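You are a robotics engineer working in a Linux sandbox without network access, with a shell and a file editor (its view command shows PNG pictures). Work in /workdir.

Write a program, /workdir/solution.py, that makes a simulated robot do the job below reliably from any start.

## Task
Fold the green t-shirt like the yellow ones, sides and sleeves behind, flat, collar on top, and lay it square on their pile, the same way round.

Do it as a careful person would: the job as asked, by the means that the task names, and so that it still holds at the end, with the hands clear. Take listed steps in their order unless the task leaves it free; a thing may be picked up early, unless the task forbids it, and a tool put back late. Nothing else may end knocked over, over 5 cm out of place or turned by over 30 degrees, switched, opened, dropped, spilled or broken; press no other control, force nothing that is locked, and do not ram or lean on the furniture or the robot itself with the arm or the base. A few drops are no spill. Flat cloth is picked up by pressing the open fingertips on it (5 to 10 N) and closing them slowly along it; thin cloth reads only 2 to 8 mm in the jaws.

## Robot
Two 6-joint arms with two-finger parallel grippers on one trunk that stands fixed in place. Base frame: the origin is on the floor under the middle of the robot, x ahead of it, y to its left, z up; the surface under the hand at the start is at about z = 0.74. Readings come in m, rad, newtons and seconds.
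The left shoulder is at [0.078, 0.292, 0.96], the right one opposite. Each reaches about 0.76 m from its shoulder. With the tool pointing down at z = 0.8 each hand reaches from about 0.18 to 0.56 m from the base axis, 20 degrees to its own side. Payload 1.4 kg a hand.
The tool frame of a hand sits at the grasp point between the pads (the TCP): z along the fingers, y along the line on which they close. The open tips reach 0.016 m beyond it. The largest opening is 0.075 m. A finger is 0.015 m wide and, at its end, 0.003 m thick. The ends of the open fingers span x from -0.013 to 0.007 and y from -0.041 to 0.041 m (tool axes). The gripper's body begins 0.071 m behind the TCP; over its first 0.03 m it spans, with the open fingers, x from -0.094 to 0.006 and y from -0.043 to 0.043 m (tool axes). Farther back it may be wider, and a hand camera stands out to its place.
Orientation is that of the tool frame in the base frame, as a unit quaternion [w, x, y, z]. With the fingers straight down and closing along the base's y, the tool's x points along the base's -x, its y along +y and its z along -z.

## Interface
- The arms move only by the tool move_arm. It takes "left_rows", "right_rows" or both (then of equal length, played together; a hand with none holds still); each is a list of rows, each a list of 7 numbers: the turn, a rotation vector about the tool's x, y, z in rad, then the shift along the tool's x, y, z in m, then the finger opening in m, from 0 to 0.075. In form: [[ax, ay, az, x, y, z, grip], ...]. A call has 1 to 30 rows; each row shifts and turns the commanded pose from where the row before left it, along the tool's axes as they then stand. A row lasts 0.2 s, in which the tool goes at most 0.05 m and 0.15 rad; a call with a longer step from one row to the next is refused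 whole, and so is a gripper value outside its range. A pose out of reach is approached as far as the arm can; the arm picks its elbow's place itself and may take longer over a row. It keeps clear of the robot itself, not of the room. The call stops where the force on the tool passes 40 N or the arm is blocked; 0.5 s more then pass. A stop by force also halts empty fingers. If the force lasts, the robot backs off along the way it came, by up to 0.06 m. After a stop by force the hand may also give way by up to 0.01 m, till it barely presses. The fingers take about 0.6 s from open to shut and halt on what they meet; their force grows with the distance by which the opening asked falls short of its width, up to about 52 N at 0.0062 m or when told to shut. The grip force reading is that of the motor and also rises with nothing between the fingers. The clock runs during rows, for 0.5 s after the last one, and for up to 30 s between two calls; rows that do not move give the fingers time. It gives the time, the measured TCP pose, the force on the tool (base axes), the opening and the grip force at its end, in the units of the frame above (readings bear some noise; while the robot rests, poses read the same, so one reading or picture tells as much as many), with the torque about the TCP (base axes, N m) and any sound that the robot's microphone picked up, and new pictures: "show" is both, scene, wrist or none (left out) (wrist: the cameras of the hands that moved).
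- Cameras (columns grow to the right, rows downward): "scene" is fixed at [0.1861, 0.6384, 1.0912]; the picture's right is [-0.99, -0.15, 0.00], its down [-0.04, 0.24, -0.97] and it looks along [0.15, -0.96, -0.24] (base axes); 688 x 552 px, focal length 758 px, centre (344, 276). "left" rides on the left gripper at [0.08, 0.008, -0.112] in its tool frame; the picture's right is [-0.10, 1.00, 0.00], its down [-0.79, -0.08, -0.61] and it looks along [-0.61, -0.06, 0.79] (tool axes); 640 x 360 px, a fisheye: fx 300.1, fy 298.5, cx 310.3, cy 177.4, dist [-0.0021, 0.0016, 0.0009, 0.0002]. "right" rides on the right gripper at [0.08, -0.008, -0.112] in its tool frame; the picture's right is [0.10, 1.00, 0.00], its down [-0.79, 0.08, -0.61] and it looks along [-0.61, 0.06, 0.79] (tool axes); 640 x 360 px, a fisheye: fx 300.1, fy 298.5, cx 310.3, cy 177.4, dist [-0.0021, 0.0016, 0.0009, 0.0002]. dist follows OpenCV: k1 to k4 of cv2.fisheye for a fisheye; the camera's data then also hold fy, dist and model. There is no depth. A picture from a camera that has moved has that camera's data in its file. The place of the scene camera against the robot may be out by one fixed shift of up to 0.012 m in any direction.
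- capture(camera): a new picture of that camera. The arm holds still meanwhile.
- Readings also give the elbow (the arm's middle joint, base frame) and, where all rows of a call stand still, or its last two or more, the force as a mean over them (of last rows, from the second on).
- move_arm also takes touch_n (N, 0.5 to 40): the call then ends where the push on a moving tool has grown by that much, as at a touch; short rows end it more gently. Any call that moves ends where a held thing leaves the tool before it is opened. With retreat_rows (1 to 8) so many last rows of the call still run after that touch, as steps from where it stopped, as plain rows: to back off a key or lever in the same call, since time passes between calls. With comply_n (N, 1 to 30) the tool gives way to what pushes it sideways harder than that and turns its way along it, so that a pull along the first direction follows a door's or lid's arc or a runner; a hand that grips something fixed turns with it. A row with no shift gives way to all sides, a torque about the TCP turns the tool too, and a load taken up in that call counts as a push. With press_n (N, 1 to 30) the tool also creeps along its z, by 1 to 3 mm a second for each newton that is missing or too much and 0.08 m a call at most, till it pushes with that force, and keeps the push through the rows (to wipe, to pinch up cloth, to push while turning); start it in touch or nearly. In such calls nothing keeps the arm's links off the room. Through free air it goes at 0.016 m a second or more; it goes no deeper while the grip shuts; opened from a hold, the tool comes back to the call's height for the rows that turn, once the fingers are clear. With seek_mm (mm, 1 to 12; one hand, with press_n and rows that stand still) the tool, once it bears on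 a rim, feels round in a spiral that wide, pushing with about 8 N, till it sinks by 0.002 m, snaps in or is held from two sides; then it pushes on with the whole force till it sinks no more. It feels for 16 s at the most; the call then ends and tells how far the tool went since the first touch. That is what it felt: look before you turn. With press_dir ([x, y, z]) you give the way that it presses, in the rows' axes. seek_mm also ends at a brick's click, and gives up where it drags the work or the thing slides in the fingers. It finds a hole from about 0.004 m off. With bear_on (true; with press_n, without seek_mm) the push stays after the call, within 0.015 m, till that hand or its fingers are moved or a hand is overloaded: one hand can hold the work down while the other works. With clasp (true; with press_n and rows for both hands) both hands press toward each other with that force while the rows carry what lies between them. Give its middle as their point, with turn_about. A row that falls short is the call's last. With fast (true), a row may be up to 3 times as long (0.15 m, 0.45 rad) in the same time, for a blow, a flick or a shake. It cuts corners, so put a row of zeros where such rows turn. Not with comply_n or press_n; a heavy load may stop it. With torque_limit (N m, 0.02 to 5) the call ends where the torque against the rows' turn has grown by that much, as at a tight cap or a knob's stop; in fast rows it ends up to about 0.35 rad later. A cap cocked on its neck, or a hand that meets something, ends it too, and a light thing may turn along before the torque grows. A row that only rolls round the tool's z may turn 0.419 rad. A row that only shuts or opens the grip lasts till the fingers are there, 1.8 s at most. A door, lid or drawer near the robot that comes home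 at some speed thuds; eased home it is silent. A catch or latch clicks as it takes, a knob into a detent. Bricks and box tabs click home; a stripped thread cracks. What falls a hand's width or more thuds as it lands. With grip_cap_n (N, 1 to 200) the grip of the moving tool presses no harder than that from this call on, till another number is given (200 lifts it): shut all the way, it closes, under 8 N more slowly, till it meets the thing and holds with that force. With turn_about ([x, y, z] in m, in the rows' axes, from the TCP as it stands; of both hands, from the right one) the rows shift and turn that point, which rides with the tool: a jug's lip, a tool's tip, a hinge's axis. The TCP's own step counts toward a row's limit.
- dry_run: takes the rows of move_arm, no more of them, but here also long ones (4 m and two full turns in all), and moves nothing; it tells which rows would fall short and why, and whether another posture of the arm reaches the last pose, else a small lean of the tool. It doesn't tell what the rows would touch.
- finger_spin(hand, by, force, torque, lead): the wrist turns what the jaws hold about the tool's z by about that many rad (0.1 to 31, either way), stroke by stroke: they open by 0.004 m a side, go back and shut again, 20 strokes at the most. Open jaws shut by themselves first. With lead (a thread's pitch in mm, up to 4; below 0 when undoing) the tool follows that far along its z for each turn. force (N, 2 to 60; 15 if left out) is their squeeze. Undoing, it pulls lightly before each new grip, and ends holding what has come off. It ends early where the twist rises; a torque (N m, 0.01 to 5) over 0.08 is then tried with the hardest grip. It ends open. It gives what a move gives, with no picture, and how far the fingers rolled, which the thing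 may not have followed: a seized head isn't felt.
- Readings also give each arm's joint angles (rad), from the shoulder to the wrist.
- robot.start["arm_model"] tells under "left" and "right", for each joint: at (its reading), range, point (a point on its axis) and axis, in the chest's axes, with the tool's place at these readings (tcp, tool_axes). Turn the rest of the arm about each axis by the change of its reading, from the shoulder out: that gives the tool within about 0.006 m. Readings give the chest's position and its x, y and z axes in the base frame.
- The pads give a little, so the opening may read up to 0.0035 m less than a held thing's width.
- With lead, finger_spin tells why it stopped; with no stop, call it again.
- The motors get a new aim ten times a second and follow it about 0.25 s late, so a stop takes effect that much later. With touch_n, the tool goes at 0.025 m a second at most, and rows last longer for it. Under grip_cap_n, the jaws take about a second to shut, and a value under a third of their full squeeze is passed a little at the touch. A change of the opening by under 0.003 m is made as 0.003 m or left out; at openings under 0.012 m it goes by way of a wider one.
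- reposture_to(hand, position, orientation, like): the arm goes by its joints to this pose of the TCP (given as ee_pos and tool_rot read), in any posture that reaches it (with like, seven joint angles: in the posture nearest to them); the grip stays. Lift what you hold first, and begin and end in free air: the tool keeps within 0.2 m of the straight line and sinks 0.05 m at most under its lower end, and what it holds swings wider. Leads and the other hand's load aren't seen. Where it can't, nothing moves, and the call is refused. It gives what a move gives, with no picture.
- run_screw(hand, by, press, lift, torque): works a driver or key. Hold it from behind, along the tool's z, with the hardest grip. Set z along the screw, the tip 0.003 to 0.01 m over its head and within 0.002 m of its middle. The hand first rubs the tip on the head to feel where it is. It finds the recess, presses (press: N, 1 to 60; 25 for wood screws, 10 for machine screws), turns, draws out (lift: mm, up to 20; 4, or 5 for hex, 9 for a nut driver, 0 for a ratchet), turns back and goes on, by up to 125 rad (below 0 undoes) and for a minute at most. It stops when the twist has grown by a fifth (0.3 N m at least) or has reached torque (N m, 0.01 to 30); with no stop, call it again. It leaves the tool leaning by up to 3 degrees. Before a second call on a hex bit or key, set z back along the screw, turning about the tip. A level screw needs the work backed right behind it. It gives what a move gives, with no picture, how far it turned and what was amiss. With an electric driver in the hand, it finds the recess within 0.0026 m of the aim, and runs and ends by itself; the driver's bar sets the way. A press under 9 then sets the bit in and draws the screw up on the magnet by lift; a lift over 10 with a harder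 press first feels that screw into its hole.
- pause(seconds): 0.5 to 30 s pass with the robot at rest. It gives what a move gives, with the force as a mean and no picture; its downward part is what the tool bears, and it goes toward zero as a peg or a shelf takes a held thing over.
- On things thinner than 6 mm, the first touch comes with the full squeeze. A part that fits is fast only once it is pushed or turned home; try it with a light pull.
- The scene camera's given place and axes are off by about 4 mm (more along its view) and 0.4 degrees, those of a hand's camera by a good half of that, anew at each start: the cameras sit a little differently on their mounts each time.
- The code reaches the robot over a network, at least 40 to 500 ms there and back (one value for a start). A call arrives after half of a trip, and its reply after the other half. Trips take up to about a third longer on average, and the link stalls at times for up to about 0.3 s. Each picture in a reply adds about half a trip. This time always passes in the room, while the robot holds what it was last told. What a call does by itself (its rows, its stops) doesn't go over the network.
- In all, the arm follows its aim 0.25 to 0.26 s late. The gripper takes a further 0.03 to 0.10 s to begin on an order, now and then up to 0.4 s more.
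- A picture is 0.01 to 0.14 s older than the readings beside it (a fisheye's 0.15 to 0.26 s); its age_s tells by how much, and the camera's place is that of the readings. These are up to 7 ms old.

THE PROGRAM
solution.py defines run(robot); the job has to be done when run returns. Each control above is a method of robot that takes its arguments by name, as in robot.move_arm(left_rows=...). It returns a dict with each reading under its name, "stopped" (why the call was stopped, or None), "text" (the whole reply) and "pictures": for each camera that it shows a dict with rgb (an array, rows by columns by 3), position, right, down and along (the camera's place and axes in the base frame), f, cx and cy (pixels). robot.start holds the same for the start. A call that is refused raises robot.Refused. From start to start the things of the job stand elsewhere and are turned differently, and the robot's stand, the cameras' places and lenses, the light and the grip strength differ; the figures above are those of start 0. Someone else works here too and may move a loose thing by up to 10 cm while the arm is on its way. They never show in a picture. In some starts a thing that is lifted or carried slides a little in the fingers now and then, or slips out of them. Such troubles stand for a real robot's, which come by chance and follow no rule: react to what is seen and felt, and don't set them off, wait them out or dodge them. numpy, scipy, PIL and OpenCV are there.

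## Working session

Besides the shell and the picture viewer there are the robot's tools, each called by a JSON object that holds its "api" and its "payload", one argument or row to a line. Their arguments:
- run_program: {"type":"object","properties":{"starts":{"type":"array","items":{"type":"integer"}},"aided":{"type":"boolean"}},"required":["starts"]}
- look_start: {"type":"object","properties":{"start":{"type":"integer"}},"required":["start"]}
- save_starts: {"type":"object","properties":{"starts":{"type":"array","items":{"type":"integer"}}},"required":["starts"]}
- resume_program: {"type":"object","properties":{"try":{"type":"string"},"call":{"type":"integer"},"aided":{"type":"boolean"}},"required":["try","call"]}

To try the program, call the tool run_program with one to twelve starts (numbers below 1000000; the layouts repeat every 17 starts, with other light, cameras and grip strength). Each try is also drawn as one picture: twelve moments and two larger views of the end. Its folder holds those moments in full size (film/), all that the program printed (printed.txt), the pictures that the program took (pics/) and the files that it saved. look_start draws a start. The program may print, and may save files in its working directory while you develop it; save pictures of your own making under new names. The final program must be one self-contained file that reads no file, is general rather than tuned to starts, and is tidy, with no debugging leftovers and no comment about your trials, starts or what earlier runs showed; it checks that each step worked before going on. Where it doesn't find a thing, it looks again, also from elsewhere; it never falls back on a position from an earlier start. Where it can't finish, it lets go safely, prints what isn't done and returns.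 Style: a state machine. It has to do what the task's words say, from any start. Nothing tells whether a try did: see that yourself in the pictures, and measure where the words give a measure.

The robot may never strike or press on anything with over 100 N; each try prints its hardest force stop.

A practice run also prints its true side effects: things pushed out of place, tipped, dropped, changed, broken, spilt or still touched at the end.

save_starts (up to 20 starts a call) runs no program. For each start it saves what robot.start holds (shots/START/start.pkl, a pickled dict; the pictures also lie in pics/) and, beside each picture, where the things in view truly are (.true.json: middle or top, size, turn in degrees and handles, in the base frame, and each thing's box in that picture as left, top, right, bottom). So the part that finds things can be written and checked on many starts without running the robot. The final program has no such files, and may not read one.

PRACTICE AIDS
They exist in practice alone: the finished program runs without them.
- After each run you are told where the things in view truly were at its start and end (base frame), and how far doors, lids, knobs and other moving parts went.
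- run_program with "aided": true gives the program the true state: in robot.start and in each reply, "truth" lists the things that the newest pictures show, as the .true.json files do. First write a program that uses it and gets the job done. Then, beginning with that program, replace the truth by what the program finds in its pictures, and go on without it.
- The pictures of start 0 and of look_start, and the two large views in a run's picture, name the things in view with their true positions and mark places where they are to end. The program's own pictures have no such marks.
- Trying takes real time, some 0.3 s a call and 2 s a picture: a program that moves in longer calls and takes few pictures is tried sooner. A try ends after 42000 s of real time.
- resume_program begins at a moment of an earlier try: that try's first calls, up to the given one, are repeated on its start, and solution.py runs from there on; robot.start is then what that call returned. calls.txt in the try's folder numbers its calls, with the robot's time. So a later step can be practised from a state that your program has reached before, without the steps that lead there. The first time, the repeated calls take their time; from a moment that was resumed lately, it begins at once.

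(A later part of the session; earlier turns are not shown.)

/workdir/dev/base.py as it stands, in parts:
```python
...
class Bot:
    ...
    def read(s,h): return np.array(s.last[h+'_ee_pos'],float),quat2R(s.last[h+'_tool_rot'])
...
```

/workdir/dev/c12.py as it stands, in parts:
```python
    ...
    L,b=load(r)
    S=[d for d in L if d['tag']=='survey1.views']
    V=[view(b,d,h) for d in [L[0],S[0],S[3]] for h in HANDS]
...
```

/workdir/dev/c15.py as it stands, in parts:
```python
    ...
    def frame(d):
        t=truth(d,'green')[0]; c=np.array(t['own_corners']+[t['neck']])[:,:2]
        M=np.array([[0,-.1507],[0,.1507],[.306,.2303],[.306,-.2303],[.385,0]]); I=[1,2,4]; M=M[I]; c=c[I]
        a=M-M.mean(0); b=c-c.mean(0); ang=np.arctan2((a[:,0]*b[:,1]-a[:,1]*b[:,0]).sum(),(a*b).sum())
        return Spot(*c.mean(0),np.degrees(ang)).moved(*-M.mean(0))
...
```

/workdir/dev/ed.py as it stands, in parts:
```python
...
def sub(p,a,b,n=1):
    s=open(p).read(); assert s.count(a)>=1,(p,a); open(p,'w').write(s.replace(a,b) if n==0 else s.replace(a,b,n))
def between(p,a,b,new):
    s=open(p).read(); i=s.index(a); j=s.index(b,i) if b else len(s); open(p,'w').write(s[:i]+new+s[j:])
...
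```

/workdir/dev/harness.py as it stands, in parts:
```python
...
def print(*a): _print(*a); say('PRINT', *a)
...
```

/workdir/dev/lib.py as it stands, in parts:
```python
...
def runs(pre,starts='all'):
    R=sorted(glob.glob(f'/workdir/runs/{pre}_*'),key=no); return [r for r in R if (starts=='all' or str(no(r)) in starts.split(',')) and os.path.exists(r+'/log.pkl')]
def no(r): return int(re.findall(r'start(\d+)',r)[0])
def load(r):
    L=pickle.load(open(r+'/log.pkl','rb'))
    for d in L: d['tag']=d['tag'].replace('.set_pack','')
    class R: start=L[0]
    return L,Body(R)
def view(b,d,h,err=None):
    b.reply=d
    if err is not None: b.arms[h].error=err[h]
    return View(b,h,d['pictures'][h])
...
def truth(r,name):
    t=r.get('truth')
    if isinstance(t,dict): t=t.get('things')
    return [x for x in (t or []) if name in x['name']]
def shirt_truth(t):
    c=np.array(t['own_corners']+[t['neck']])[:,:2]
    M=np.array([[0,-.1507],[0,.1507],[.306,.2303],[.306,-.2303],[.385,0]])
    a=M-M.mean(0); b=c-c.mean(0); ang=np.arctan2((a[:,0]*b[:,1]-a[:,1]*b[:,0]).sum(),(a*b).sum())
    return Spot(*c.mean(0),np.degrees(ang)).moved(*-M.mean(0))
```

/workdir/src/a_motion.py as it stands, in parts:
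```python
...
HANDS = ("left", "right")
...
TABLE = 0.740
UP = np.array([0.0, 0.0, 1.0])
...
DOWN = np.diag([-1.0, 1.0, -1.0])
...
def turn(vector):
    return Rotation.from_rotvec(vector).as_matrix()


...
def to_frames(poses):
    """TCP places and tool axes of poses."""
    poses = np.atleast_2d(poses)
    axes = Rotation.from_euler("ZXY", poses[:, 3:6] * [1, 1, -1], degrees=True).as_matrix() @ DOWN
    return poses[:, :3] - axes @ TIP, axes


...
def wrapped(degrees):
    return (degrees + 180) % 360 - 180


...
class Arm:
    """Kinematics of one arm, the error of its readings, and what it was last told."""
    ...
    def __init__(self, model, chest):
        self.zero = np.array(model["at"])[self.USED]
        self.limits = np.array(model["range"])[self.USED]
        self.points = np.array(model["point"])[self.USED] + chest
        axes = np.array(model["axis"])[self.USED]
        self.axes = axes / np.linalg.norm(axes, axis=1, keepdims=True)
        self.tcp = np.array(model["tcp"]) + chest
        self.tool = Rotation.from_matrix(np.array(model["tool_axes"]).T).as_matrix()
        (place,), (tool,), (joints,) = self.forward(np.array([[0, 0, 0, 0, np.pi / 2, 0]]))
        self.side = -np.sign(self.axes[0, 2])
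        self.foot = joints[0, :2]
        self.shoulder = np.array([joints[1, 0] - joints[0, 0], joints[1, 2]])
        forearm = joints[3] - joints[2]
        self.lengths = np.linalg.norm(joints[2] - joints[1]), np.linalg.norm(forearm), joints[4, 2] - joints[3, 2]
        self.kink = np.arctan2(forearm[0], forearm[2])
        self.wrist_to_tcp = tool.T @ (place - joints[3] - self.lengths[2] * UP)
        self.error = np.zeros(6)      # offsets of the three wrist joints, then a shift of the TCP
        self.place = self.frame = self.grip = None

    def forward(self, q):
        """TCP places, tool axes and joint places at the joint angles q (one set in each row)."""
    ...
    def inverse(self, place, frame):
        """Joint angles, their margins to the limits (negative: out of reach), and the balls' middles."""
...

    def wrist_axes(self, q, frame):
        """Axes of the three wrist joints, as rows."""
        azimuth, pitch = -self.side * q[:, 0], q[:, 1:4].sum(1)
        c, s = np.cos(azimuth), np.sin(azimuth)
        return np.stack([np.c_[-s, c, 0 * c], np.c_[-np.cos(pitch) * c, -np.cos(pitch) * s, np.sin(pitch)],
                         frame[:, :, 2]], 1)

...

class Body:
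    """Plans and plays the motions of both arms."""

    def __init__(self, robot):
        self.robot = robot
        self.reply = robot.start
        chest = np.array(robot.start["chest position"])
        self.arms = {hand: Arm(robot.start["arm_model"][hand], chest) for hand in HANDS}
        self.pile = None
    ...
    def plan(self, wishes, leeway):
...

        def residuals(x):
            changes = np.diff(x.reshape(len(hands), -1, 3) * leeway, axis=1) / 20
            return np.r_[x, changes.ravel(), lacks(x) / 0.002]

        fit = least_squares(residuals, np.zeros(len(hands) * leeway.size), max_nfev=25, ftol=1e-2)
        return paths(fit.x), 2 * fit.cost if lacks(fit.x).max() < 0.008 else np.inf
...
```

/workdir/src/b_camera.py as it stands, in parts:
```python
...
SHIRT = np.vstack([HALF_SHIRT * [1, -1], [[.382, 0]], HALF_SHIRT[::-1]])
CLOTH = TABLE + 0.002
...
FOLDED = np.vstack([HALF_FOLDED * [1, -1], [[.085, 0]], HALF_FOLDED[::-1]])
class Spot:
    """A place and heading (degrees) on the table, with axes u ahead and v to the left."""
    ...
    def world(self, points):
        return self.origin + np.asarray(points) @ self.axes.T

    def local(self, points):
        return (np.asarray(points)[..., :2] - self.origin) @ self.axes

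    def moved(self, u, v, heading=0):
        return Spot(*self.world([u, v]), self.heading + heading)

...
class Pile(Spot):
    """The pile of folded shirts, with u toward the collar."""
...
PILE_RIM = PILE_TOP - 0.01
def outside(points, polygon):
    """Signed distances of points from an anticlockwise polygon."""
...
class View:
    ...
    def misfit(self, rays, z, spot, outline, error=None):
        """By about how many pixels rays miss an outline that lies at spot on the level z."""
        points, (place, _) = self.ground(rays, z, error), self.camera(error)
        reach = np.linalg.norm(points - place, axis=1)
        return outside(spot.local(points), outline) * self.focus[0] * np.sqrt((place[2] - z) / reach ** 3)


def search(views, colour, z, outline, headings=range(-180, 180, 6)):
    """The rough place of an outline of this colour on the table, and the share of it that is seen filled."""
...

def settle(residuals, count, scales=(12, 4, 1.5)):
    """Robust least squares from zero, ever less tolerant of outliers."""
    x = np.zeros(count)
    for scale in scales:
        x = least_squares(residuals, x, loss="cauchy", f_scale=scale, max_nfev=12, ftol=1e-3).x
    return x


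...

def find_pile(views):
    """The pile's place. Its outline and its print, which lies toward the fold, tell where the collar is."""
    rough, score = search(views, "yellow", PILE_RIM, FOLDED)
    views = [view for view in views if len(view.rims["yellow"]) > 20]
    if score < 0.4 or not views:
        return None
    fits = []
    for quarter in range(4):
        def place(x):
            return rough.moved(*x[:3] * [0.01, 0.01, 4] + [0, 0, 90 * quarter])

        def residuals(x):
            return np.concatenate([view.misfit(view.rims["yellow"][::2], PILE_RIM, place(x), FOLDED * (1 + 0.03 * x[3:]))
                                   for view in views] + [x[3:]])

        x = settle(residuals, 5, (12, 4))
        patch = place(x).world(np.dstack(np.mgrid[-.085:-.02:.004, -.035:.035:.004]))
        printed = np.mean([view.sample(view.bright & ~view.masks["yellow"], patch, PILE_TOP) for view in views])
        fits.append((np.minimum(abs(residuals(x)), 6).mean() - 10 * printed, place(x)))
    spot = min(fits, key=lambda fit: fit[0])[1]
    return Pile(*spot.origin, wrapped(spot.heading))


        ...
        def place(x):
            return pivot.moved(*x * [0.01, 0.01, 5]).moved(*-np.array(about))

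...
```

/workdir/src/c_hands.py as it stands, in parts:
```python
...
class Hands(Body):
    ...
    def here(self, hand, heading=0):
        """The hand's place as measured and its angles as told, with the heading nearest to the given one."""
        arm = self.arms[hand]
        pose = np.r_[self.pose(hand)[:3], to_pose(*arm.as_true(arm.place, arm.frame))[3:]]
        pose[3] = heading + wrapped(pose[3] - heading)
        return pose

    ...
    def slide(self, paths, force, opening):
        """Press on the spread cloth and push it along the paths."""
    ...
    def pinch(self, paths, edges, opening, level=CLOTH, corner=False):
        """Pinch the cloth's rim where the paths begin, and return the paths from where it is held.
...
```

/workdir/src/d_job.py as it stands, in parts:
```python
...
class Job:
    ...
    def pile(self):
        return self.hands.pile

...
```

```bash
cd /workdir/dev
cat > c19.py <<'E'
from lib import *
# usage: c19.py RUN starts : which error model explains the views of the TRUE shirt
def cam(v,x,model):
    arm=v.arm; q=arm.inverse(v.place[None],v.frame[None])[0]; p,F=v.place,v.frame; x=list(x); take=lambda n:np.array([x.pop(0) for _ in range(n)])
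    az=-arm.side*q[0,0]; out=np.array([np.cos(az),np.sin(az),0]); r=np.linalg.norm(p[:2]-arm.foot); m0,m1=v.mount
    if 'J' in model:
        p0,F0,_=arm.forward(q); p1,F1,_=arm.forward(q+.05*take(6)); p=p+(p1-p0)[0]; F=F1[0]@F0[0].T@F
    if 'W' in model: F=turn(.05*take(3)@arm.wrist_axes(q,v.frame[None])[0])@F
    if 'B' in model: p=p+.006*take(3)
    if 'A' in model: a=.006*take(3); p=p+a[0]*out+a[1]*np.cross(UP,out)+a[2]*UP
    if 'T' in model: m0=m0+.004*take(3); m1=turn(.006*take(3))@m1
    return p+F@m0,F@m1,p
N={'J':6,'W':3,'B':3,'A':3,'T':6}; M=['W','WB','WA','J','WT','WBT','WAT','JT']; tot=[]
for r in runs(*sys.argv[1:3]):
    L,b=load(r); T=shirt_truth(truth(L[0],'green')[0])
    for h in HANDS:
        V=[]
        for i,d in enumerate(L):
            if not(d['tag']=='start' or re.fullmatch(r'survey..views|v\d',d['tag'])) or h not in (d['pictures'] or []): continue
            v=view(b,d,h,{h:np.zeros(6)}); R=v.rims['green']
            if len(R)<100: continue
            S=[.05,.05,.05,.01,.01,.01]; f=lambda x:np.r_[v.misfit(R,CLOTH,T,SHIRT,x*S),x*.3]; x=settle(f,6,(20,8,3,1.5)); res=abs(f(x)[:-6])
            if np.median(res)<.5: v.R=R[res<1][::3]; V.append(v)
        if len(V)<3: continue
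        row=[]; s=''
        for m in M:
            n=sum(N[c] for c in m)
            def f(x):
                o=[]
                for v in V: c=cam(v,x,m); v.camera=lambda e=None:c[:2]; o.append(v.misfit(v.R,CLOTH,T,SHIRT))
                return np.concatenate(o+[x])
            x=least_squares(f,np.zeros(n),max_nfev=15,ftol=1e-3).x; row.append(np.sqrt(np.mean(f(x)[:-n]**2)))
            if m=='JT': s+=f' J {np.degrees(.05*x[:6]).round(1)} T {(4*x[6:9]).round(1)}'
            if m=='WAT': s+=f' W {np.degrees(.05*x[:3]).round(1)} A {(6*x[3:6]).round()} T {(4*x[6:9]).round(1)}'
        tot.append(row); print(no(r),h[0],len(V),np.round(row,2),s,flush=True)
print(M,np.mean(tot,0))
E
(OMP_NUM_THREADS=1 timeout 500 python c19.py 009 1020,1021,1022,1023,1024,1025 > /tmp/a.txt 2>&1 &) ; OMP_NUM_THREADS=1 timeout 500 python c19.py 016 4113,4145,4191,4125,4245,4232,4083; sleep 20; cat /tmp/a.txt
```

```text
4083 l 3 [1.41 1.33 1.37 1.4  0.81 0.52 0.54 0.48]  W [ 1.4 -0.4  0.4] A [-9.  1. -1.] T [-6.9  1.5  0.5] J [-0.6 -0.1  0.3  1.5 -0.7 -0.9] T [-5.4  1.3  2.2]
4083 r 3 [2.17 1.78 1.98 1.99 0.9  0.56 0.84 0.81]  W [-1.6  1.2  4.2] A [  2.  -1. -10.] T [-0.3  5.3 -6.7] J [-0.7 -1.5  4.2 -4.3 -1.1  3.6] T [-0.8  2.5 -6.6]
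4113 l 3 [1.42 0.99 1.15 1.1  0.44 0.34 0.35 0.42]  W [-1.3  1.1 -0.4] A [ 2. -2. -3.] T [-0.8  1.4 -1.1] J [ 0.6 -0.2  1.4 -2.2  1.2  0.9] T [ 1.9  2.8 -3.1]
4113 r 3 [2.28 1.12 1.51 1.38 1.67 0.66 1.26 1.16]  W [ 5.4 -1.  -3.1] A [ 6. -6. 19.] T [ 1.4 -1.2 20.8] J [-0.5  6.9 -9.5  7.9  0.4 -3.5] T [2.9 2.3 2.2]
4125 r 5 [1.51 1.31 1.45 1.5  1.03 0.58 0.83 0.87]  W [-1.7 -0.9  2.1] A [  2.   5. -14.] T [  2.6  -5.5 -12.1] J [ 0.6  1.1  2.5 -4.4  1.   2.6] T [  8.3  -2.2 -15.6]
4145 l 3 [1.95 1.65 1.77 1.53 0.8  0.65 0.69 0.52]  W [2.8 2.1 2. ] A [  1.   5. -11.] T [ 0.8  3.6 -9.8] J [-0.9  2.  -1.6  2.   1.1 -2.7] T [-2.4 -3.6 -3.2]
4145 r 3 [4.49 2.19 3.15 3.04 3.27 1.93 2.64 2.55]  W [ 5.6  0.  -0.5] A [ -1. -15.  44.] T [-17.1   2.5  36.3] J [ -1.2  10.  -15.9  13.3  -0.1  -1.8] T [-4.9 -6.3  7.5]
4232 l 3 [1.3  0.4  0.45 0.65 0.48 0.35 0.34 0.39]  W [-1.4  1.1 -0.7] A [-1. -3.  5.] T [ 2.  -0.9  1.8] J [ 1.  -1.4  1.6 -1.5  1.4  1.6] T [ 3.1  0.5 -1.6]
4232 r 3 [3.28 1.36 1.87 2.08 2.01 0.7  1.59 1.53]  W [ 5.7 -1.  -3.4] A [ 8. -6. 26.] T [ 0.8 -5.1 21. ] J [ -0.7   7.9 -13.8  11.5   0.1  -3.9] T [-0.1 -1.2  7.9]
4245 l 4 [1.85 1.02 1.09 1.15 0.76 0.54 0.68 0.65]  W [-0.8  2.   3.8] A [ 2. -5.  0.] T [ 0.1  1.7 -4.5] J [ 1.6 -0.7  0.3 -0.4  2.5 -2.3] T [-2.1 -0.5 -0.5]
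4245 r 5 [2.88 2.2  2.32 1.78 1.78 1.22 1.44 1.01]  W [1.7 1.7 4.5] A [-11. -10.  16.] T [-5.4  3.  18.3] J [-1.1  2.6 -9.   9.  -1.2  3.5] T [-4.2 -5.2 23. ]
['W', 'WB', 'WA', 'J', 'WT', 'WBT', 'WAT', 'JT'] [2.232 1.396 1.645 1.6   1.269 0.732 1.017 0.943]
1020 l 8 [3.88 2.76 2.67 2.69 2.56 1.4  1.49 2.  ]  W [ 2.3 -0.4 -0.8] A [  1.   4. -11.] T [ 5.4 -1.6 -8.9] J [-1.   1.4 -1.5  2.  -0.2  0.7] T [ 5.5 -2.1  2.8]
1020 r 7 [2.35 1.8  1.82 2.07 1.51 0.9  0.96 1.42]  W [0.5 0.1 0.2] A [  1.  -0. -11.] T [ 1.9 -1.8 -9.8] J [-0.3  1.  -0.8  0.4 -0.1  0.4] T [ 3.8 -1.5 -0.3]
1021 l 7 [2.88 2.42 2.44 2.23 2.13 0.83 1.   1.64]  W [ 1.6  0.8 -0.9] A [  4.   3. -12.] T [  3.9   0.8 -14.1] J [-0.3  1.5 -2.1  1.9  0.9  1.1] T [ 4.8 -0.7  0.4]
1021 r 7 [1.58 0.93 0.88 1.03 1.21 0.67 0.55 0.76]  W [-1.5  0.6 -3.6] A [ 2.  5. -5.] T [-0.4 -3.1 -4.9] J [ 0.1  0.2  0.4 -1.6 -0.9 -3.5] T [ 1.6  0.6 -3.6]
1022 l 8 [2.94 1.91 2.03 2.13 2.52 1.12 1.34 1.99]  W [ 2.2  0.6 -0.4] A [ 3.  5. -8.] T [  3.2  -0.3 -11. ] J [-0.5  1.2 -1.9  2.1  0.9  0.6] T [ 2.2 -0.4  0.3]
1022 r 7 [1.43 1.34 1.37 1.41 0.94 0.79 0.85 0.92]  W [ 0.4 -0.   2.3] A [-0. -1. -4.] T [ 1.1  0.1 -3. ] J [ 0.1  0.3 -0.6  0.7  0.3  2.3] T [ 0.2 -2.8  1.6]
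1023 l 8 [2.9  1.94 1.99 2.62 2.55 1.3  1.5  2.32]  W [ 2.4 -1.1  0.4] A [ 1.  6. -7.] T [ 3.  -0.4 -6.6] J [-1.1  1.  -1.4  2.2 -0.7 -0.4] T [2.4 0.1 4.8]
1023 r 8 [2.83 2.26 2.07 2.16 1.29 0.9  1.02 1.14]  W [-1.9  0.4  4. ] A [-3.  0. -2.] T [-0.4  4.3  0.2] J [-0.5 -0.1  2.2 -3.1 -0.5  3.5] T [ 3.6  3.2 -7.5]
1025 l 7 [3.43 1.84 1.8  2.08 1.42 1.13 1.03 1.23]  W [2.2 1.1 1. ] A [-4.  1. -8.] T [-0.5  3.7  2. ] J [ 0.2  0.3 -0.3  1.8  1.1 -0.6] T [-1.1  3.8  9. ]
1025 r 8 [3.35 3.18 3.07 1.85 1.38 0.95 1.08 1.02]  W [-0.7  1.3  4.5] A [-1. -3. -3.] T [-2.3  5.   0.3] J [-0.8  0.3  0.3 -0.6 -1.1  4.2] T [-0.7  1.4 -0.3]
['W', 'WB', 'WA', 'J', 'WT', 'WBT', 'WAT', 'JT'] [2.756 2.037 2.014 2.026 1.751 0.999 1.084 1.445]
```

```bash
cd /workdir/dev; python - <<'E'
s=open('c19.py').read()
s=s.replace("M=['W','WB','WA','J','WT','WBT','WAT','JT']","M=['WBT','JB','JBT','KBT']").replace("N={'J':6,","N={'K':3,'J':6,")
s=s.replace("    if 'W' in model:","    if 'K' in model:\n        p0,F0,_=arm.forward(q); p1,F1,_=arm.forward(q+.05*np.r_[0,0,0,take(3)]); p=p+(p1-p0)[0]; F=F1[0]@F0[0].T@F\n    if 'W' in model:")
s=s.replace("p=p+.006*take(3)\n    if 'A'","p=p+(.006 if 'W' in model else .02)*take(3)\n    if 'A'")
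s=s.replace("""if m=='JT': s+=f' J {np.degrees(.05*x[:6]).round(1)} T {(4*x[6:9]).round(1)}'""","""if m=='JBT': s+=f'\\n      J {np.degrees(.05*x[:6]).round(1)} B {(20*x[6:9]).round()} T {(4*x[9:12]).round(1)} {np.degrees(.006*x[12:]).round(1)} tcp '+' '.join(str((1000*(cam(v,x,m)[2]-v.place)).round().astype(int)) for v in V[:6])""")
s=s.replace("""if m=='WAT': s+=f' W {np.degrees(.05*x[:3]).round(1)} A {(6*x[3:6]).round()} T {(4*x[6:9]).round(1)}'""","""if m=='WBT': s+=f' W {np.degrees(.05*x[:3]).round(1)} B {(6*x[3:6]).round()} T {(4*x[6:9]).round(1)} {np.degrees(.006*x[9:]).round(1)}'""")
open('c19.py','w').write(s)
E
(OMP_NUM_THREADS=1 timeout 500 python c19.py 009 1020,1021,1022,1023,1024,1025,1026,1027,1028 > /tmp/a.txt 2>&1 &) ; OMP_NUM_THREADS=1 timeout 500 python c19.py 016 4113,4145,4191,4125,4245,4232,4083; sleep 30; cat /tmp/a.txt
```

```text
4083 l 3 [0.52 0.85 0.45 0.46]  W [ 1.5 -0.5  0.3] B [-7.  7. -1.] T [-7.7  1.7  0.7] [ 0.2  0.2 -0. ]
      J [-0.2  0.4  0.4  0.8 -0.9 -0.5] B [-1.  6.  3.] T [-6.4 -0.5  1.1] [-0.1  0.1  0. ] tcp [-5  8  0] [-5  8 -1] [-5  7 -2]
4083 r 3 [0.56 1.09 0.36 0.39]  W [-2.2  1.4  4.2] B [-5. -3.  4.] T [-4.7  6.8  5.9] [ 0.3 -0.4 -0. ]
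      J [ 0.1  0.8 -0.9 -1.3 -0.9  4.1] B [-7. -5.  1.] T [-0.7 -0.5 -0.2] [-0.2 -0.7  0.1] tcp [ 1  5 -1] [ 4 -2  0] [-3  3 -2]
4113 l 3 [0.34 0.82 0.37 0.41]  W [-1.2  1.1 -0.4] B [ 0. -3. -3.] T [-0.4  1.7 -0.7] [ 0.1 -0.5 -0. ]
      J [ 0.5  0.4 -0.9 -0.9  1.3  0.7] B [-8.  2. -2.] T [-2.6  2.2  0.6] [ 0.2 -0.3 -0. ] tcp [-1 -2 -2] [-2 -2 -2] [-2 -2  0]
4113 r 3 [0.66 0.46 0.28 0.36]  W [ 5.9 -1.5 -3.4] B [11. -0. -1.] T [ 7.4 -4.1  3.4] [-0.4 -1.4 -0. ]
      J [ 0.2  0.9  1.1  2.3  1.5 -3.1] B [17.  1.  3.] T [-1.1  2.  -0.3] [-0.2 -0.5 -0.1] tcp [ 3 -9 -4] [ 3  0 -4] [ 9 -7 -5]
4125 r 5 [0.58 0.59 0.4  0.51]  W [-2.8 -0.3  2.1] B [-7. -0. -3.] T [-7.  -0.2 -2.2] [-0.3  0.4  0. ]
      J [ 0.2  1.4 -1.1 -1.9  0.6  2.3] B [-10.   0.   3.] T [ 4.1 -2.8  0. ] [-0.5 -0.7  0.1] tcp [ 2  4 -1] [ 2 -3  0] [-1  6 -1] [ 3  1 -1] [-2  7 -2]
4145 l 3 [0.65 1.06 0.49 0.61]  W [3. 2. 2.] B [  5.   4. -11.] T [  1.1   3.2 -10.2] [-0.  -0.6 -0. ]
      J [-1.   1.4 -1.9  3.   1.6 -2.9] B [ 1. -7. -3.] T [-2.1  0.1 -1.4] [-0.5 -0.3  0. ] tcp [ 3  6 -2] [ 4  8 -4] [ 3  6 -1]
4145 r 3 [1.93 0.71 0.63 0.71]  W [ 7.5 -1.7 -1.1] B [16. -1. 11.] T [ 2.8 -8.  12.2] [-1.6 -0.5  0. ]
      J [ 0.5  0.6 -5.4 10.2  0.7 -0.4] B [ 28.   0. -26.] T [ 1.3 -3.2  1.4] [-0.5 -0.3  0. ] tcp [10 -9 -1] [ 6  8 -2] [  7 -10  -4]
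4232 l 3 [0.35 0.41 0.38 0.4 ]  W [-1.4  1.1 -0.7] B [-3. -2.  5.] T [ 1.8 -0.6  2. ] [-0.  -0.2 -0. ]
      J [ 0.5 -0.4  0.6 -1.8  1.4  1.2] B [-8.  0.  4.] T [1.1 0.9 0.1] [ 0.2 -0.1 -0. ] tcp [-4 -3  2] [-4 -3  3] [-4 -2  5]
4232 r 3 [0.7  0.56 0.31 0.36]  W [ 6.3 -1.7 -3.5] B [14.  2.  3.] T [10.2 -7.4  3.1] [-0.7 -1.6  0. ]
      J [ 0.1  0.9  1.5  2.1  1.4 -3.4] B [19.  4.  7.] T [ 2.2 -1.4  0.2] [-0.4 -0.7 -0. ] tcp [ 7 -9 -1] [ 4  2 -1] [11 -6 -2]
4245 l 4 [0.54 0.62 0.49 0.69]  W [-0.6  2.1  3.9] B [ 0. -6. -1.] T [ 0.9  3.  -4.8] [ 0.1 -0.4  0. ]
      J [-0.1 -2.8 -0.9  2.4  1.9 -4. ] B [  3. -14. -21.] T [-2.5 -0.2 -2.2] [0.  0.1 0.1] tcp [ 0 -1  1] [ 0 -4  4] [-2 -2  2] [-1 -5  5]
4245 r 5 [1.22 1.1  0.43 0.58]  W [3.8 1.1 4.7] B [ 9. -4. -4.] T [10.4  0.3  1.2] [-0.6 -1.8  0. ]
      J [ 0.   2.  -1.1  2.5 -1.2  4.5] B [11. -5.  4.] T [ 5.5 -4.3 -0.1] [-0.4 -1.3  0.1] tcp [ 5 -1  1] [8 3 0] [ 1 -4 -5] [ 6  2 -2] [ 1 -4 -8]
['WBT', 'JB', 'JBT', 'KBT'] [0.732 0.752 0.418 0.499]
1020 l 8 [1.4  1.5  0.92 1.  ]  W [ 2.3 -0.4 -0.7] B [  3.   3. -11.] T [ 5.8 -0.6 -8.6] [ 0.  -0.6  0. ]
      J [-0.4 -0.  -0.1  2.5 -0.8  0.4] B [ 11.  -1. -10.] T [ 3.3 -0.8 -5.2] [-0.1 -0.5  0. ] tcp [ 3  4 -8] [ 4  5 -8] [  3   5 -10] [ 3  3 -6] [ 2  2 -9] [  3   5 -10]
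1020 r 7 [0.9  1.53 0.78 0.79]  W [0.6 0.2 0.1] B [  2.   0. -10.] T [ 2.1 -1.7 -8.6] [-0.4 -0.2  0. ]
      J [ 0.   0.1 -0.3  0.7 -0.3  0.1] B [  3.  -0. -10.] T [ 1.7 -1.5 -7.3] [-0.4 -0.2  0. ] tcp [ 1 -1 -9] [ 1  1 -9] [  1  -1 -10] [ 2  0 -9] [ 1  0 -9] [  1  -1 -10]
1021 l 7 [0.83 1.2  0.68 0.81]  W [ 1.7  0.7 -0.8] B [  5.   1. -11.] T [  3.9   1.3 -12.5] [ 0.2 -0.3 -0. ]
      J [ 0.2 -0.7 -0.2  2.   0.7  0.8] B [  8.  -2. -12.] T [ 1.8  1.4 -7.3] [ 0.2 -0.1 -0. ] tcp [ 3  4 -7] [ 2  3 -6] [ 1  2 -6] [ 4  1 -6] [ 3 -1 -6] [ 4  2 -9]
1021 r 7 [0.67 0.92 0.54 0.6 ]  W [-1.6  0.7 -3.5] B [-0.  4. -3.] T [-0.2 -1.8 -2.4] [-0.3 -0.3 -0.1]
      J [ 0.1 -0.3  0.5 -1.7 -0.8 -3.5] B [-2.  0. -7.] T [ 0.6 -0.  -8.3] [-0.3 -0.2 -0.1] tcp [ 1  2 -9] [ 4 -1 -8] [ 3  5 -8] [ 0  2 -9] [ 1  2 -7] [ 1  6 -7]
1022 l 8 [1.12 1.29 0.83 0.85]  W [ 2.2  0.6 -0.3] B [ 5.  3. -8.] T [  3.2   0.8 -10.7] [-0.  -0.5  0. ]
      J [-0.  -0.5  0.3  2.2  0.4  0.1] B [12. -2. -7.] T [ 0.2  0.5 -7.7] [-0.2 -0.2 -0. ] tcp [ 4  5 -5] [ 4  5 -5] [ 4  4 -5] [ 4  3 -3] [ 3  1 -5] [ 5  6 -7]
1022 r 7 [0.79 1.06 0.67 0.72]  W [0.5 0.1 2.2] B [ 1. -2. -4.] T [ 1.9  0.8 -2.5] [-0.3 -0.6  0. ]
      J [ 0.  -0.5  0.8  0.  -0.2  2.1] B [ 4. -2. -7.] T [ 1.3 -0.7 -5. ] [-0.3 -0.6  0. ] tcp [ 0 -1 -8] [ 1  1 -7] [-1 -2 -8] [ 0 -1 -7] [ 1  0 -7] [-2 -4 -8]
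1023 l 8 [1.3  1.31 0.73 0.79]  W [ 2.4 -1.1  0.6] B [ 4.  4. -7.] T [ 3.7  0.9 -5.9] [ 0.2 -0.7 -0. ]
      J [-0.3 -0.6  0.4  2.3 -1.2 -0.8] B [12.  1. -9.] T [ 0.5  1.3 -4. ] [ 0.2 -0.5 -0. ] tcp [ 2  8 -6] [ 2  7 -6] [ 2  6 -8] [ 2  4 -3] [ 1  2 -6] [ 3  6 -8]
1023 r 8 [0.9  1.23 0.74 0.84]  W [-1.9  0.5  4. ] B [-2. -1. -2.] T [-0.1  4.8 -0. ] [-0.1 -0.2  0. ]
      J [ 0.   0.4  0.3 -2.4 -0.5  4. ] B [-6. -6. -4.] T [ 1.5  1.7 -6.8] [-0.1 -0.1  0. ] tcp [ 1  2 -8] [ 3 -3 -9] [-2  1 -9] [-1  2 -9] [ 2  0 -8] [-3  0 -5]
1025 l 7 [1.13 1.27 0.75 0.84]  W [2.4 1.2 0.9] B [-2.  3. -7.] T [0.6 2.6 2.3] [ 0.4 -0.9 -0. ]
      J [ 0.4 -0.1 -0.9  3.4  0.7 -0.8] B [  8.  -0. -12.] T [-2.3  0.5  0.6] [ 0.1 -0.3  0. ] tcp [ 0  6 -6] [-1  7 -6] [ 0  5 -6] [  0   1 -10] [ 3  5 -9] [-1  3 -9]
1025 r 8 [0.95 1.45 0.81 0.92]  W [-0.7  1.4  4.5] B [ 1. -4. -3.] T [-2.  5. -0.] [-0.4  0.1  0.1]
      J [-0.4  0.3 -0.  -0.5 -1.5  4.3] B [ 1. -5. -2.] T [ 0.1  2.1 -0.6] [-0.2 -0.2  0. ] tcp [ 3  1 -3] [ 3 -1 -4] [-1 -2 -5] [ 2  1 -3] [ 4 -1 -4] [ 0 -3 -3]
1027 l 9 [1.25 1.77 1.1  1.25]  W [-0.1  0.   0.7] B [ 3. -3. -7.] T [ 1.1 -0.7 -7.2] [-0.  0.  0.]
      J [ 0.1 -0.3 -0.9  0.6  0.2 -0.6] B [ -0.  -1. -12.] T [ 2.  -1.5 -5.7] [-0.1 -0.2  0.1] tcp [ 0 -1 -7] [ 0 -1 -7] [ 1 -1 -6] [ 3 -2 -8] [ 2 -1 -6] [ 3 -2 -5]
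1027 r 7 [2.12 2.06 1.02 1.45]  W [ 2.5 -1.   0.8] B [ 2. -5. -8.] T [ 5.5  0.6 -9.4] [-0.4 -0.4 -0.2]
      J [ 0.8 -0.1  0.9  1.6  0.8  0.9] B [13. -3. -6.] T [  2.6  -0.8 -10.8] [-0.3  0.1  0. ] tcp [ 4 -7 -8] [ 4  3 -7] [ 3 -4 -8] [ 1 -6 -5] [  1   0 -12] [  1 -10  -9]
1028 l 8 [0.87 1.38 0.79 0.88]  W [-2.2  0.2  0.2] B [-1. -6. -2.] T [-3.3  4.5 -2.6] [ 0.1  0.1 -0. ]
      J [ 0.3 -0.2 -0.6 -1.3  0.5 -0.1] B [-8. -3. -8.] T [-0.4  3.7 -4.2] [ 0.1 -0.3 -0. ] tcp [-1 -8 -5] [-2 -8 -5] [-1 -8 -3] [ 1 -8 -7] [ 0 -7  0] [  1 -10  -4]
1028 r 7 [0.54 0.91 0.54 0.58]  W [-0.9  0.1 -2.7] B [-1.  2. -3.] T [-1.  -2.6 -2.8] [-0.4 -0.3 -0. ]
      J [ 0.   0.2  0.2 -1.1 -0.2 -2.7] B [-2.  1. -1.] T [-0.3 -0.3 -5. ] [-0.3 -0.2 -0. ] tcp [ 1  0 -4] [ 2 -2 -4] [ 2  3 -4] [-1  0 -4] [-1  0 -4] [ 1  3 -3]
['WBT', 'JB', 'JBT', 'KBT'] [1.054 1.349 0.779 0.88 ]
```

```bash
cd /workdir; cp -r src src_v10
cat dev/ed.py; python - <<'E'
exec(open('dev/ed.py').read())
between(A,"    def wrist_axes(self, q, frame):","class Body:",'''    def sway(self, places, frames):
        """The turn and the shift of the TCP for a radian at each of the three wrist joints."""
        q = self.inverse(places, frames)[0]
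        azimuth, pitch = -self.side * q[:, 0], q[:, 1:4].sum(1)
        c, s = np.cos(azimuth), np.sin(azimuth)
        axes = np.stack([np.c_[-s, c, 0 * c], np.c_[-np.cos(pitch) * c, -np.cos(pitch) * s, np.sin(pitch)],
                         frames[:, :, 2]], 1)
        shifts = np.cross(axes, (frames @ self.wrist_to_tcp)[:, None])
        shifts[:, 0] -= self.lengths[2] * axes[:, 1]
        return axes, shifts - self.home_sway

    def as_read(self, poses):
        """What the readings show when the hand truly is at these poses."""
        places, frames = to_frames(poses)
        axes, shifts = self.sway(places, frames)
        return places - self.error[:3] @ shifts - self.error[3:], turn(-self.error[:3] @ axes) @ frames

    def as_true(self, place, frame, error=None):
        """Where the hand truly is when the readings show this place and frame."""
        error = self.error if error is None else error
        (axes,), (shifts,) = self.sway(place[None], frame[None])
        return place + error[:3] @ shifts + error[3:], turn(error[:3] @ axes) @ frame


''')
sub(A,"""        self.error = np.zeros(6) ""","""        self.home_sway = 0
        self.home_sway = self.sway(np.array([[*self.foot + [0.3, 0], TABLE]]), DOWN[None])[1]
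        self.error = np.zeros(6) """)
E
sed -n 125,165p src/a_motion.py
cd dev; cat > c20.py <<'E'
from lib import *
# usage: c20.py RUN starts : fit error (3 offsets + shift) to the TRUE shirt
for r in runs(*sys.argv[1:3]):
    L,b=load(r); T=shirt_truth(truth(L[0],'green')[0])
    for h in HANDS:
        V=[]
        for i,d in enumerate(L):
            if not(d['tag']=='start' or re.fullmatch(r'survey..views|v\d|check_shirt1.views|centre1.slide.views|fold_side1.pinch.views',d['tag'])) or h not in (d['pictures'] or []) or not truth(d,'green'): continue
            v=view(b,d,h,{h:np.zeros(6)}); R=v.rims['green']; v.T=T=shirt_truth(truth(d,'green')[0])
            if len(R)<100: continue
            S=[.05,.05,.05,.01,.01,.01]; f=lambda x:np.r_[v.misfit(R,CLOTH,T,SHIRT,x*S),x*.3]; x=settle(f,6,(20,8,3,1.5)); res=abs(f(x)[:-6])
            if np.median(res)<.5: v.R=R[res<1][::3]; V.append(v)
        if len(V)<3: continue
        f=lambda x:np.concatenate([v.misfit(v.R,CLOTH,v.T,SHIRT,x*S) for v in V]+[x]); x=least_squares(f,np.zeros(6)).x
        print(no(r),h[0],len(V),'%.2f'%np.sqrt(np.mean(f(x)[:-6]**2)),np.degrees(.05*x[:3]).round(1),(10*x[3:]).round(1),flush=True)
E
(OMP_NUM_THREADS=1 timeout 500 python c20.py 014 > /tmp/a.txt 2>&1 &) ; OMP_NUM_THREADS=1 timeout 500 python c20.py 016 | tee /tmp/b.txt; sleep 5; cat /tmp/a.txt
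```

```text
import os; os.chdir('/workdir')
def sub(p,a,b,n=1):
    s=open(p).read(); assert s.count(a)>=1,(p,a); open(p,'w').write(s.replace(a,b) if n==0 else s.replace(a,b,n))
def between(p,a,b,new):
    s=open(p).read(); i=s.index(a); j=s.index(b,i) if b else len(s); open(p,'w').write(s[:i]+new+s[j:])
A,B,C,D=['src/'+n for n in('a_motion.py','b_camera.py','c_hands.py','d_job.py')]

        def ray(pitch):
            return np.sin(pitch)[:, None] * out + np.cos(pitch)[:, None] * UP

        fingers = frame[:, :, 2]
        pitch = np.arctan2((fingers * out).sum(1), fingers[:, 2]) % (2 * np.pi)
        span = np.c_[radius - last * np.sin(pitch), wrist[:, 2] - last * np.cos(pitch)] - self.shoulder
        stretch = ((span ** 2).sum(1) - upper ** 2 - fore ** 2) / (2 * upper * fore)
        bend = np.arccos(np.clip(stretch, -1, 1))
        lift = np.arctan2(*span.T) - np.arctan2(fore * np.sin(bend), upper + fore * np.cos(bend))
        motor = ray(pitch - np.pi / 2)
        roll = np.einsum("ni,nij->nj", motor, frame)
        q = np.c_[-self.side * np.arctan2(flat[:, 1], flat[:, 0]), lift, bend - self.kink,
                  pitch - lift - bend + self.kink,
                  np.pi / 2 + self.side * np.arcsin(np.clip((fingers * across).sum(1), -1, 1)),
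                  np.arctan2(-self.side * roll[:, 1], -roll[:, 0])]
        margins = np.c_[np.minimum(q - self.limits[:, 0], self.limits[:, 1] - q), 1.0 - stretch]
        shoulder = np.r_[self.foot, self.shoulder[1]] + self.shoulder[0] * out
        elbow = shoulder + upper * ray(lift)
        balls = np.concatenate([
            place[:, None] + HAND_BALLS[:, :3] @ frame.transpose(0, 2, 1),
            (wrist + 0.066 * motor)[:, None], (wrist - 0.05 * ray(pitch))[:, None],
            np.linspace(elbow + 0.06 * ray(lift + q[:, 2] - np.pi / 2), wrist - last * ray(pitch), 7, axis=1),
            np.linspace(shoulder, elbow, 5, axis=1)], axis=1)
        return q, margins, balls

    def sway(self, places, frames):
        """The turn and the shift of the TCP for a radian at each of the three wrist joints."""
        q = self.inverse(places, frames)[0]
        azimuth, pitch = -self.side * q[:, 0], q[:, 1:4].sum(1)
        c, s = np.cos(azimuth), np.sin(azimuth)
        axes = np.stack([np.c_[-s, c, 0 * c], np.c_[-np.cos(pitch) * c, -np.cos(pitch) * s, np.sin(pitch)],
                         frames[:, :, 2]], 1)
        shifts = np.cross(axes, (frames @ self.wrist_to_tcp)[:, None])
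        shifts[:, 0] -= self.lengths[2] * axes[:, 1]
        return axes, shifts - self.home_sway

    def as_read(self, poses):
        """What the readings show when the hand truly is at these poses."""
        places, frames = to_frames(poses)
        axes, shifts = self.sway(places, frames)
4083 l 6 1.97 [ 1.8 -0.7  0.1] [-2.3  0.2  0.4]
4083 r 6 1.86 [-2.1  1.4  4.2] [ 3.3  0.1 -1. ]
4113 l 6 1.30 [-1.5  0.9 -0.7] [1.2 1.6 0.5]
4113 r 6 1.24 [ 3.8 -0.8 -3.3] [ 1.  -2.2 -3.9]
4125 l 5 1.94 [ 1.5  2.5 -0. ] [-6.6  2.8  1.4]
4125 r 8 0.98 [-2.1  0.   2. ] [ 0.7 -0.1 -1.5]
4145 l 6 1.67 [2.2 2.6 1.3] [-5.9  2.2  1.9]
4145 r 6 1.69 [ 5.4 -0.6 -0.5] [ 0.9  0.7 -0.9]
4158 l 5 2.07 [0.4 1.3 1.3] [2.9 2.6 1. ]
4158 r 5 1.43 [ 1.9 -0.6  1.4] [ 0.3  2.4 -2.1]
4172 l 5 3.22 [-0.6  0.2 -0.7] [-0.7  0.8  0.8]
4172 r 5 1.32 [ 2.3 -0.3  1. ] [ 3.5 -1.5 -3.8]
4191 l 6 3.10 [ 2.6 -1.6 -2.2] [-0.2  4.   4.5]
4191 r 5 1.52 [ 3.2  1.3 -6.8] [ 4.4 -3.  -1.8]
4205 l 6 1.63 [2.4 2.1 2.7] [-3.2  1.6  0.6]
4205 r 6 1.40 [-0.8  0.8 -4.2] [ 1.2 -2.  -2.3]
4232 l 6 0.87 [-1.7  0.8 -0.8] [-3.   4.5  4.3]
4232 r 6 1.18 [ 3.6 -0.9 -3.6] [ 1.3 -2.1 -1. ]
4245 l 5 1.35 [-1.4  2.   3.8] [-6.4  2.1  5.7]
4245 r 8 1.65 [1.9 1.5 4.6] [ 1.3 -1.2  0.8]
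4265 l 6 2.15 [3.6 1.2 0.2] [-3.2  3.1 -2.2]
4265 r 6 1.25 [-0.5 -1.6  1.3] [-0.2 -0.7 -6. ]
4268 l 6 1.93 [ 1.   0.8 -1. ] [-2.9  2.4  1.8]
4268 r 6 1.35 [-1.2  1.3 -3.7] [ 2.2 -0.7 -0.2]
3060 l 5 1.19 [ 2.1 -0.9 -0.7] [-0.4  1.  -1. ]
3060 r 5 1.03 [0.6 0.8 0.2] [ 2.2 -0.8  1.7]
3079 l 4 1.53 [ 2.4  0.5 -0.6] [ 5.8 -0.1 -0.1]
3079 r 4 1.66 [0.4 0.7 2. ] [ 0.9  2.1 -4.5]
3097 l 5 1.42 [ 1.7 -1.4  0.3] [-0.1  3.2 -2.8]
3097 r 4 1.47 [-1.4  0.7  4.4] [2.6 4.  1.2]
3115 l 5 1.30 [-0.2  3.4  3.6] [-5.3  2.9  4.1]
3115 r 5 1.57 [-3.3  1.8  5.9] [-0.1  2.6 -3.2]
3133 l 5 1.86 [2.1 0.2 1.1] [-4.1  3.3 -0.7]
3133 r 5 1.65 [-0.5  1.6  4.5] [ 1.8 -3.4  0.7]
3152 l 3 1.06 [-0.4  0.   0.6] [0.9 1.2 0.8]
3152 r 4 1.57 [3.  0.  0.6] [4.7 2.1 0.5]
3170 l 4 2.85 [-1.1  0.7 -0.3] [ 7.8 -6.2  2.5]
3170 r 5 1.43 [-0.9  0.7 -2.5] [ 3.5 -0.9 -6.7]
3188 l 4 0.85 [ 2.9 -2.1 -2.7] [ 2.4 -0.1 -0.7]
3188 r 4 1.25 [ 3.   1.9 -6.7] [ 2.6 -4.1 -6.3]
3206 l 5 1.58 [0.1 0.9 1.6] [0.1 5.7 5.8]
3206 r 5 1.22 [ 2.2 -0.9  0.7] [-1.6  2.4  5.4]
3224 l 5 1.84 [ 1.5  2.4 -0.4] [-5.8  4.3  1.2]
3224 r 4 1.64 [-2.1  0.3  2.3] [ 3.2  2.3 -1.5]
3244 l 6 1.52 [2.4 2.  1.3] [-2.8  6.2  2.7]
3244 r 5 14.76 [ 2.5 -3.  -0.4] [-5.4  4.7 11.3]
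3263 l 5 0.99 [-1.6  1.4 -1.1] [-3.1  1.5  0.1]
3263 r 5 1.43 [ 3.8 -0.6 -3.6] [ 1.  -2.7 -4.8]
```

```bash
cd /workdir
python - <<'E'
exec(open('dev/ed.py').read())
between(B,"def settle(residuals, count","def find_pile",'''def settle(misfits, stiffness, scales=(12, 4, 1.5)):
    """Least squares, ever less tolerant of outliers; springs of this stiffness hold the unknowns at zero."""
    def residuals(x, scale):
        misses = misfits(x) / scale
        return np.r_[scale * np.sign(misses) * np.sqrt(np.log1p(misses ** 2)), stiffness * x]

    x = np.zeros(len(stiffness))
    for scale in scales:
        x = least_squares(residuals, x, args=[scale], max_nfev=12, ftol=1e-3).x
    return x


def find_shirt(views):
    """The spread shirt's place. Its outline also tells the errors of the wrists, which are set here."""
    rough, score = search(views, "green", CLOTH, SHIRT)
    views = [view for view in views if len(view.rims["green"]) > 20]
    if score < 0.5 or {view.hand for view in views} != set(HANDS):
        return None

    def unpack(x):
        errors = x[3:].reshape(2, 6) * SCALE
        return rough.moved(*x[:3] * [0.02, 0.02, 4]), dict(zip(HANDS, errors))

    def misfits(x):
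        spot, errors = unpack(x)
        return np.concatenate([view.misfit(view.rims["green"][::2], CLOTH, spot, SHIRT, errors[view.hand])
                               for view in views])

    x = settle(misfits, [0] * 3 + [STIFF] * 12)
    find_shirt.res = np.median(abs(misfits(x)))
    if np.median(abs(misfits(x))) > 3:
        return None
    spot, errors = unpack(x)
    for view in views:
        view.arm.error = errors[view.hand]
    return spot


''')
sub(B,'''        def residuals(x):
            return np.concatenate([view.misfit(view.rims["yellow"][::2], PILE_RIM, place(x), FOLDED * (1 + 0.03 * x[3:]))
                                   for view in views] + [x[3:]])

        x = settle(residuals, 5, (12, 4))''','''        def misfits(x):
            return np.concatenate([view.misfit(view.rims["yellow"][::2], PILE_RIM, place(x), FOLDED * (1 + 0.03 * x[3:]))
                                   for view in views])

        x = settle(misfits, [0, 0, 0, 1, 1], (12, 4))''')
sub(B,"np.minimum(abs(residuals(x)), 6)","np.minimum(abs(misfits(x)), 6)")
sub(B,'''    def residuals(x):
        beyond = outside(pile.moved(*0.01 * x).local(points), FOLDED) - 0.004
        return np.r_[np.maximum(beyond, 0) / 0.002, x]

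    return Pile(*pile.world(0.01 * settle(residuals, 2)), pile.heading)''','''    def misfits(x):
        return np.maximum(outside(pile.moved(*0.01 * x).local(points), FOLDED) - 0.004, 0) / 0.002

    return Pile(*pile.world(0.01 * settle(misfits, [1, 1])), pile.heading)''')
sub(B,'''        def residuals(x):
            return np.r_[outside(place(x).local(near), outline) / scale, x * 0.005 / scale]

        spot = place(settle(residuals, 3, [1]))''','''        spot = place(settle(lambda x: outside(place(x).local(near), outline) / scale, [0.005 / scale] * 3, [1]))''')
E
cd dev; cat /tmp/a.txt /tmp/b.txt > ref_err.txt; cat > c21.py <<'E'
from lib import *
import time
ref={}
for l in open('ref_err.txt'):
    w=l.replace('[',' ').replace(']',' ').split()
    if float(w[3])<5: ref[int(w[0]),w[1]]=np.array(w[4:],float)
VAR=[([.05]*3+[0,0,0],4),([.05]*3+[.003,.003,0],4),([.05]*3+[.003,.003,.003],4),([.05]*3+[.003,.003,.003],2)]; E=[[] for _ in VAR]; F=[[] for _ in VAR]
for r in runs(*sys.argv[1:3]):
    L,b=load(r); S=[d for d in L if d['tag']=='survey1.views']; T=shirt_truth(truth(L[0],'green')[0])
    V=[view(b,d,h) for d in [L[0],S[0],S[3]] for h in HANDS]; P=[view(b,d,'right') for d in S[1:3]]
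    y=[t for t in truth(S[1],'yellow') if t['centre'][2]>.76][0]; Q=Spot(*y['centre'][:2],y['yaw']+90); out=str(no(r))
    for i,(SCALE,STIFF) in enumerate(VAR):
        for h in HANDS: b.arms[h].error=np.zeros(6)
        t=time.process_time(); s=find_shirt(V); t=time.process_time()-t
        if s is None: out+=' | NONE %.1f'%find_shirt.res; continue
        q=find_pile(P); e=np.r_[1000*(s.world([.2,0])-T.world([.2,0])),s.heading-T.heading,1000*Q.local(q.origin),wrapped(q.heading-Q.heading)]; F[i].append(e)
        E[i]+=[np.degrees(b.arms[h].error[:3])-ref[no(r),h[0]][:3] for h in HANDS if (no(r),h[0]) in ref]
        out+=' | %.1f %.1fs '%(find_shirt.res,t)+str(e.round().astype(int))
    print(out,flush=True)
for i in range(len(VAR)): print(VAR[i],'angles',np.mean(E[i],0).round(2),np.std(E[i],0).round(2),'pos',np.mean(F[i],0).round(1),np.std(F[i],0).round(1))
E
(OMP_NUM_THREADS=1 timeout 550 python c21.py 014 > /tmp/a.txt 2>&1 &) ; OMP_NUM_THREADS=1 timeout 550 python c21.py 016; sleep 10; cat /tmp/a.txt
```

```text
Traceback (most recent call last):
  File "/workdir/dev/c21.py", line 14, in <module>
    t=time.process_time(); s=find_shirt(V); t=time.process_time()-t
                             ~~~~~~~~~~^^^
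  File "<string>", line 209, in find_shirt
NameError: name 'STIFF' is not definedTraceback (most recent call last):
  File "/workdir/dev/c21.py", line 14, in <module>
    t=time.process_time(); s=find_shirt(V); t=time.process_time()-t
                             ~~~~~~~~~~^^^
  File "<string>", line 209, in find_shirt
NameError: name 'STIFF' is not defined
```

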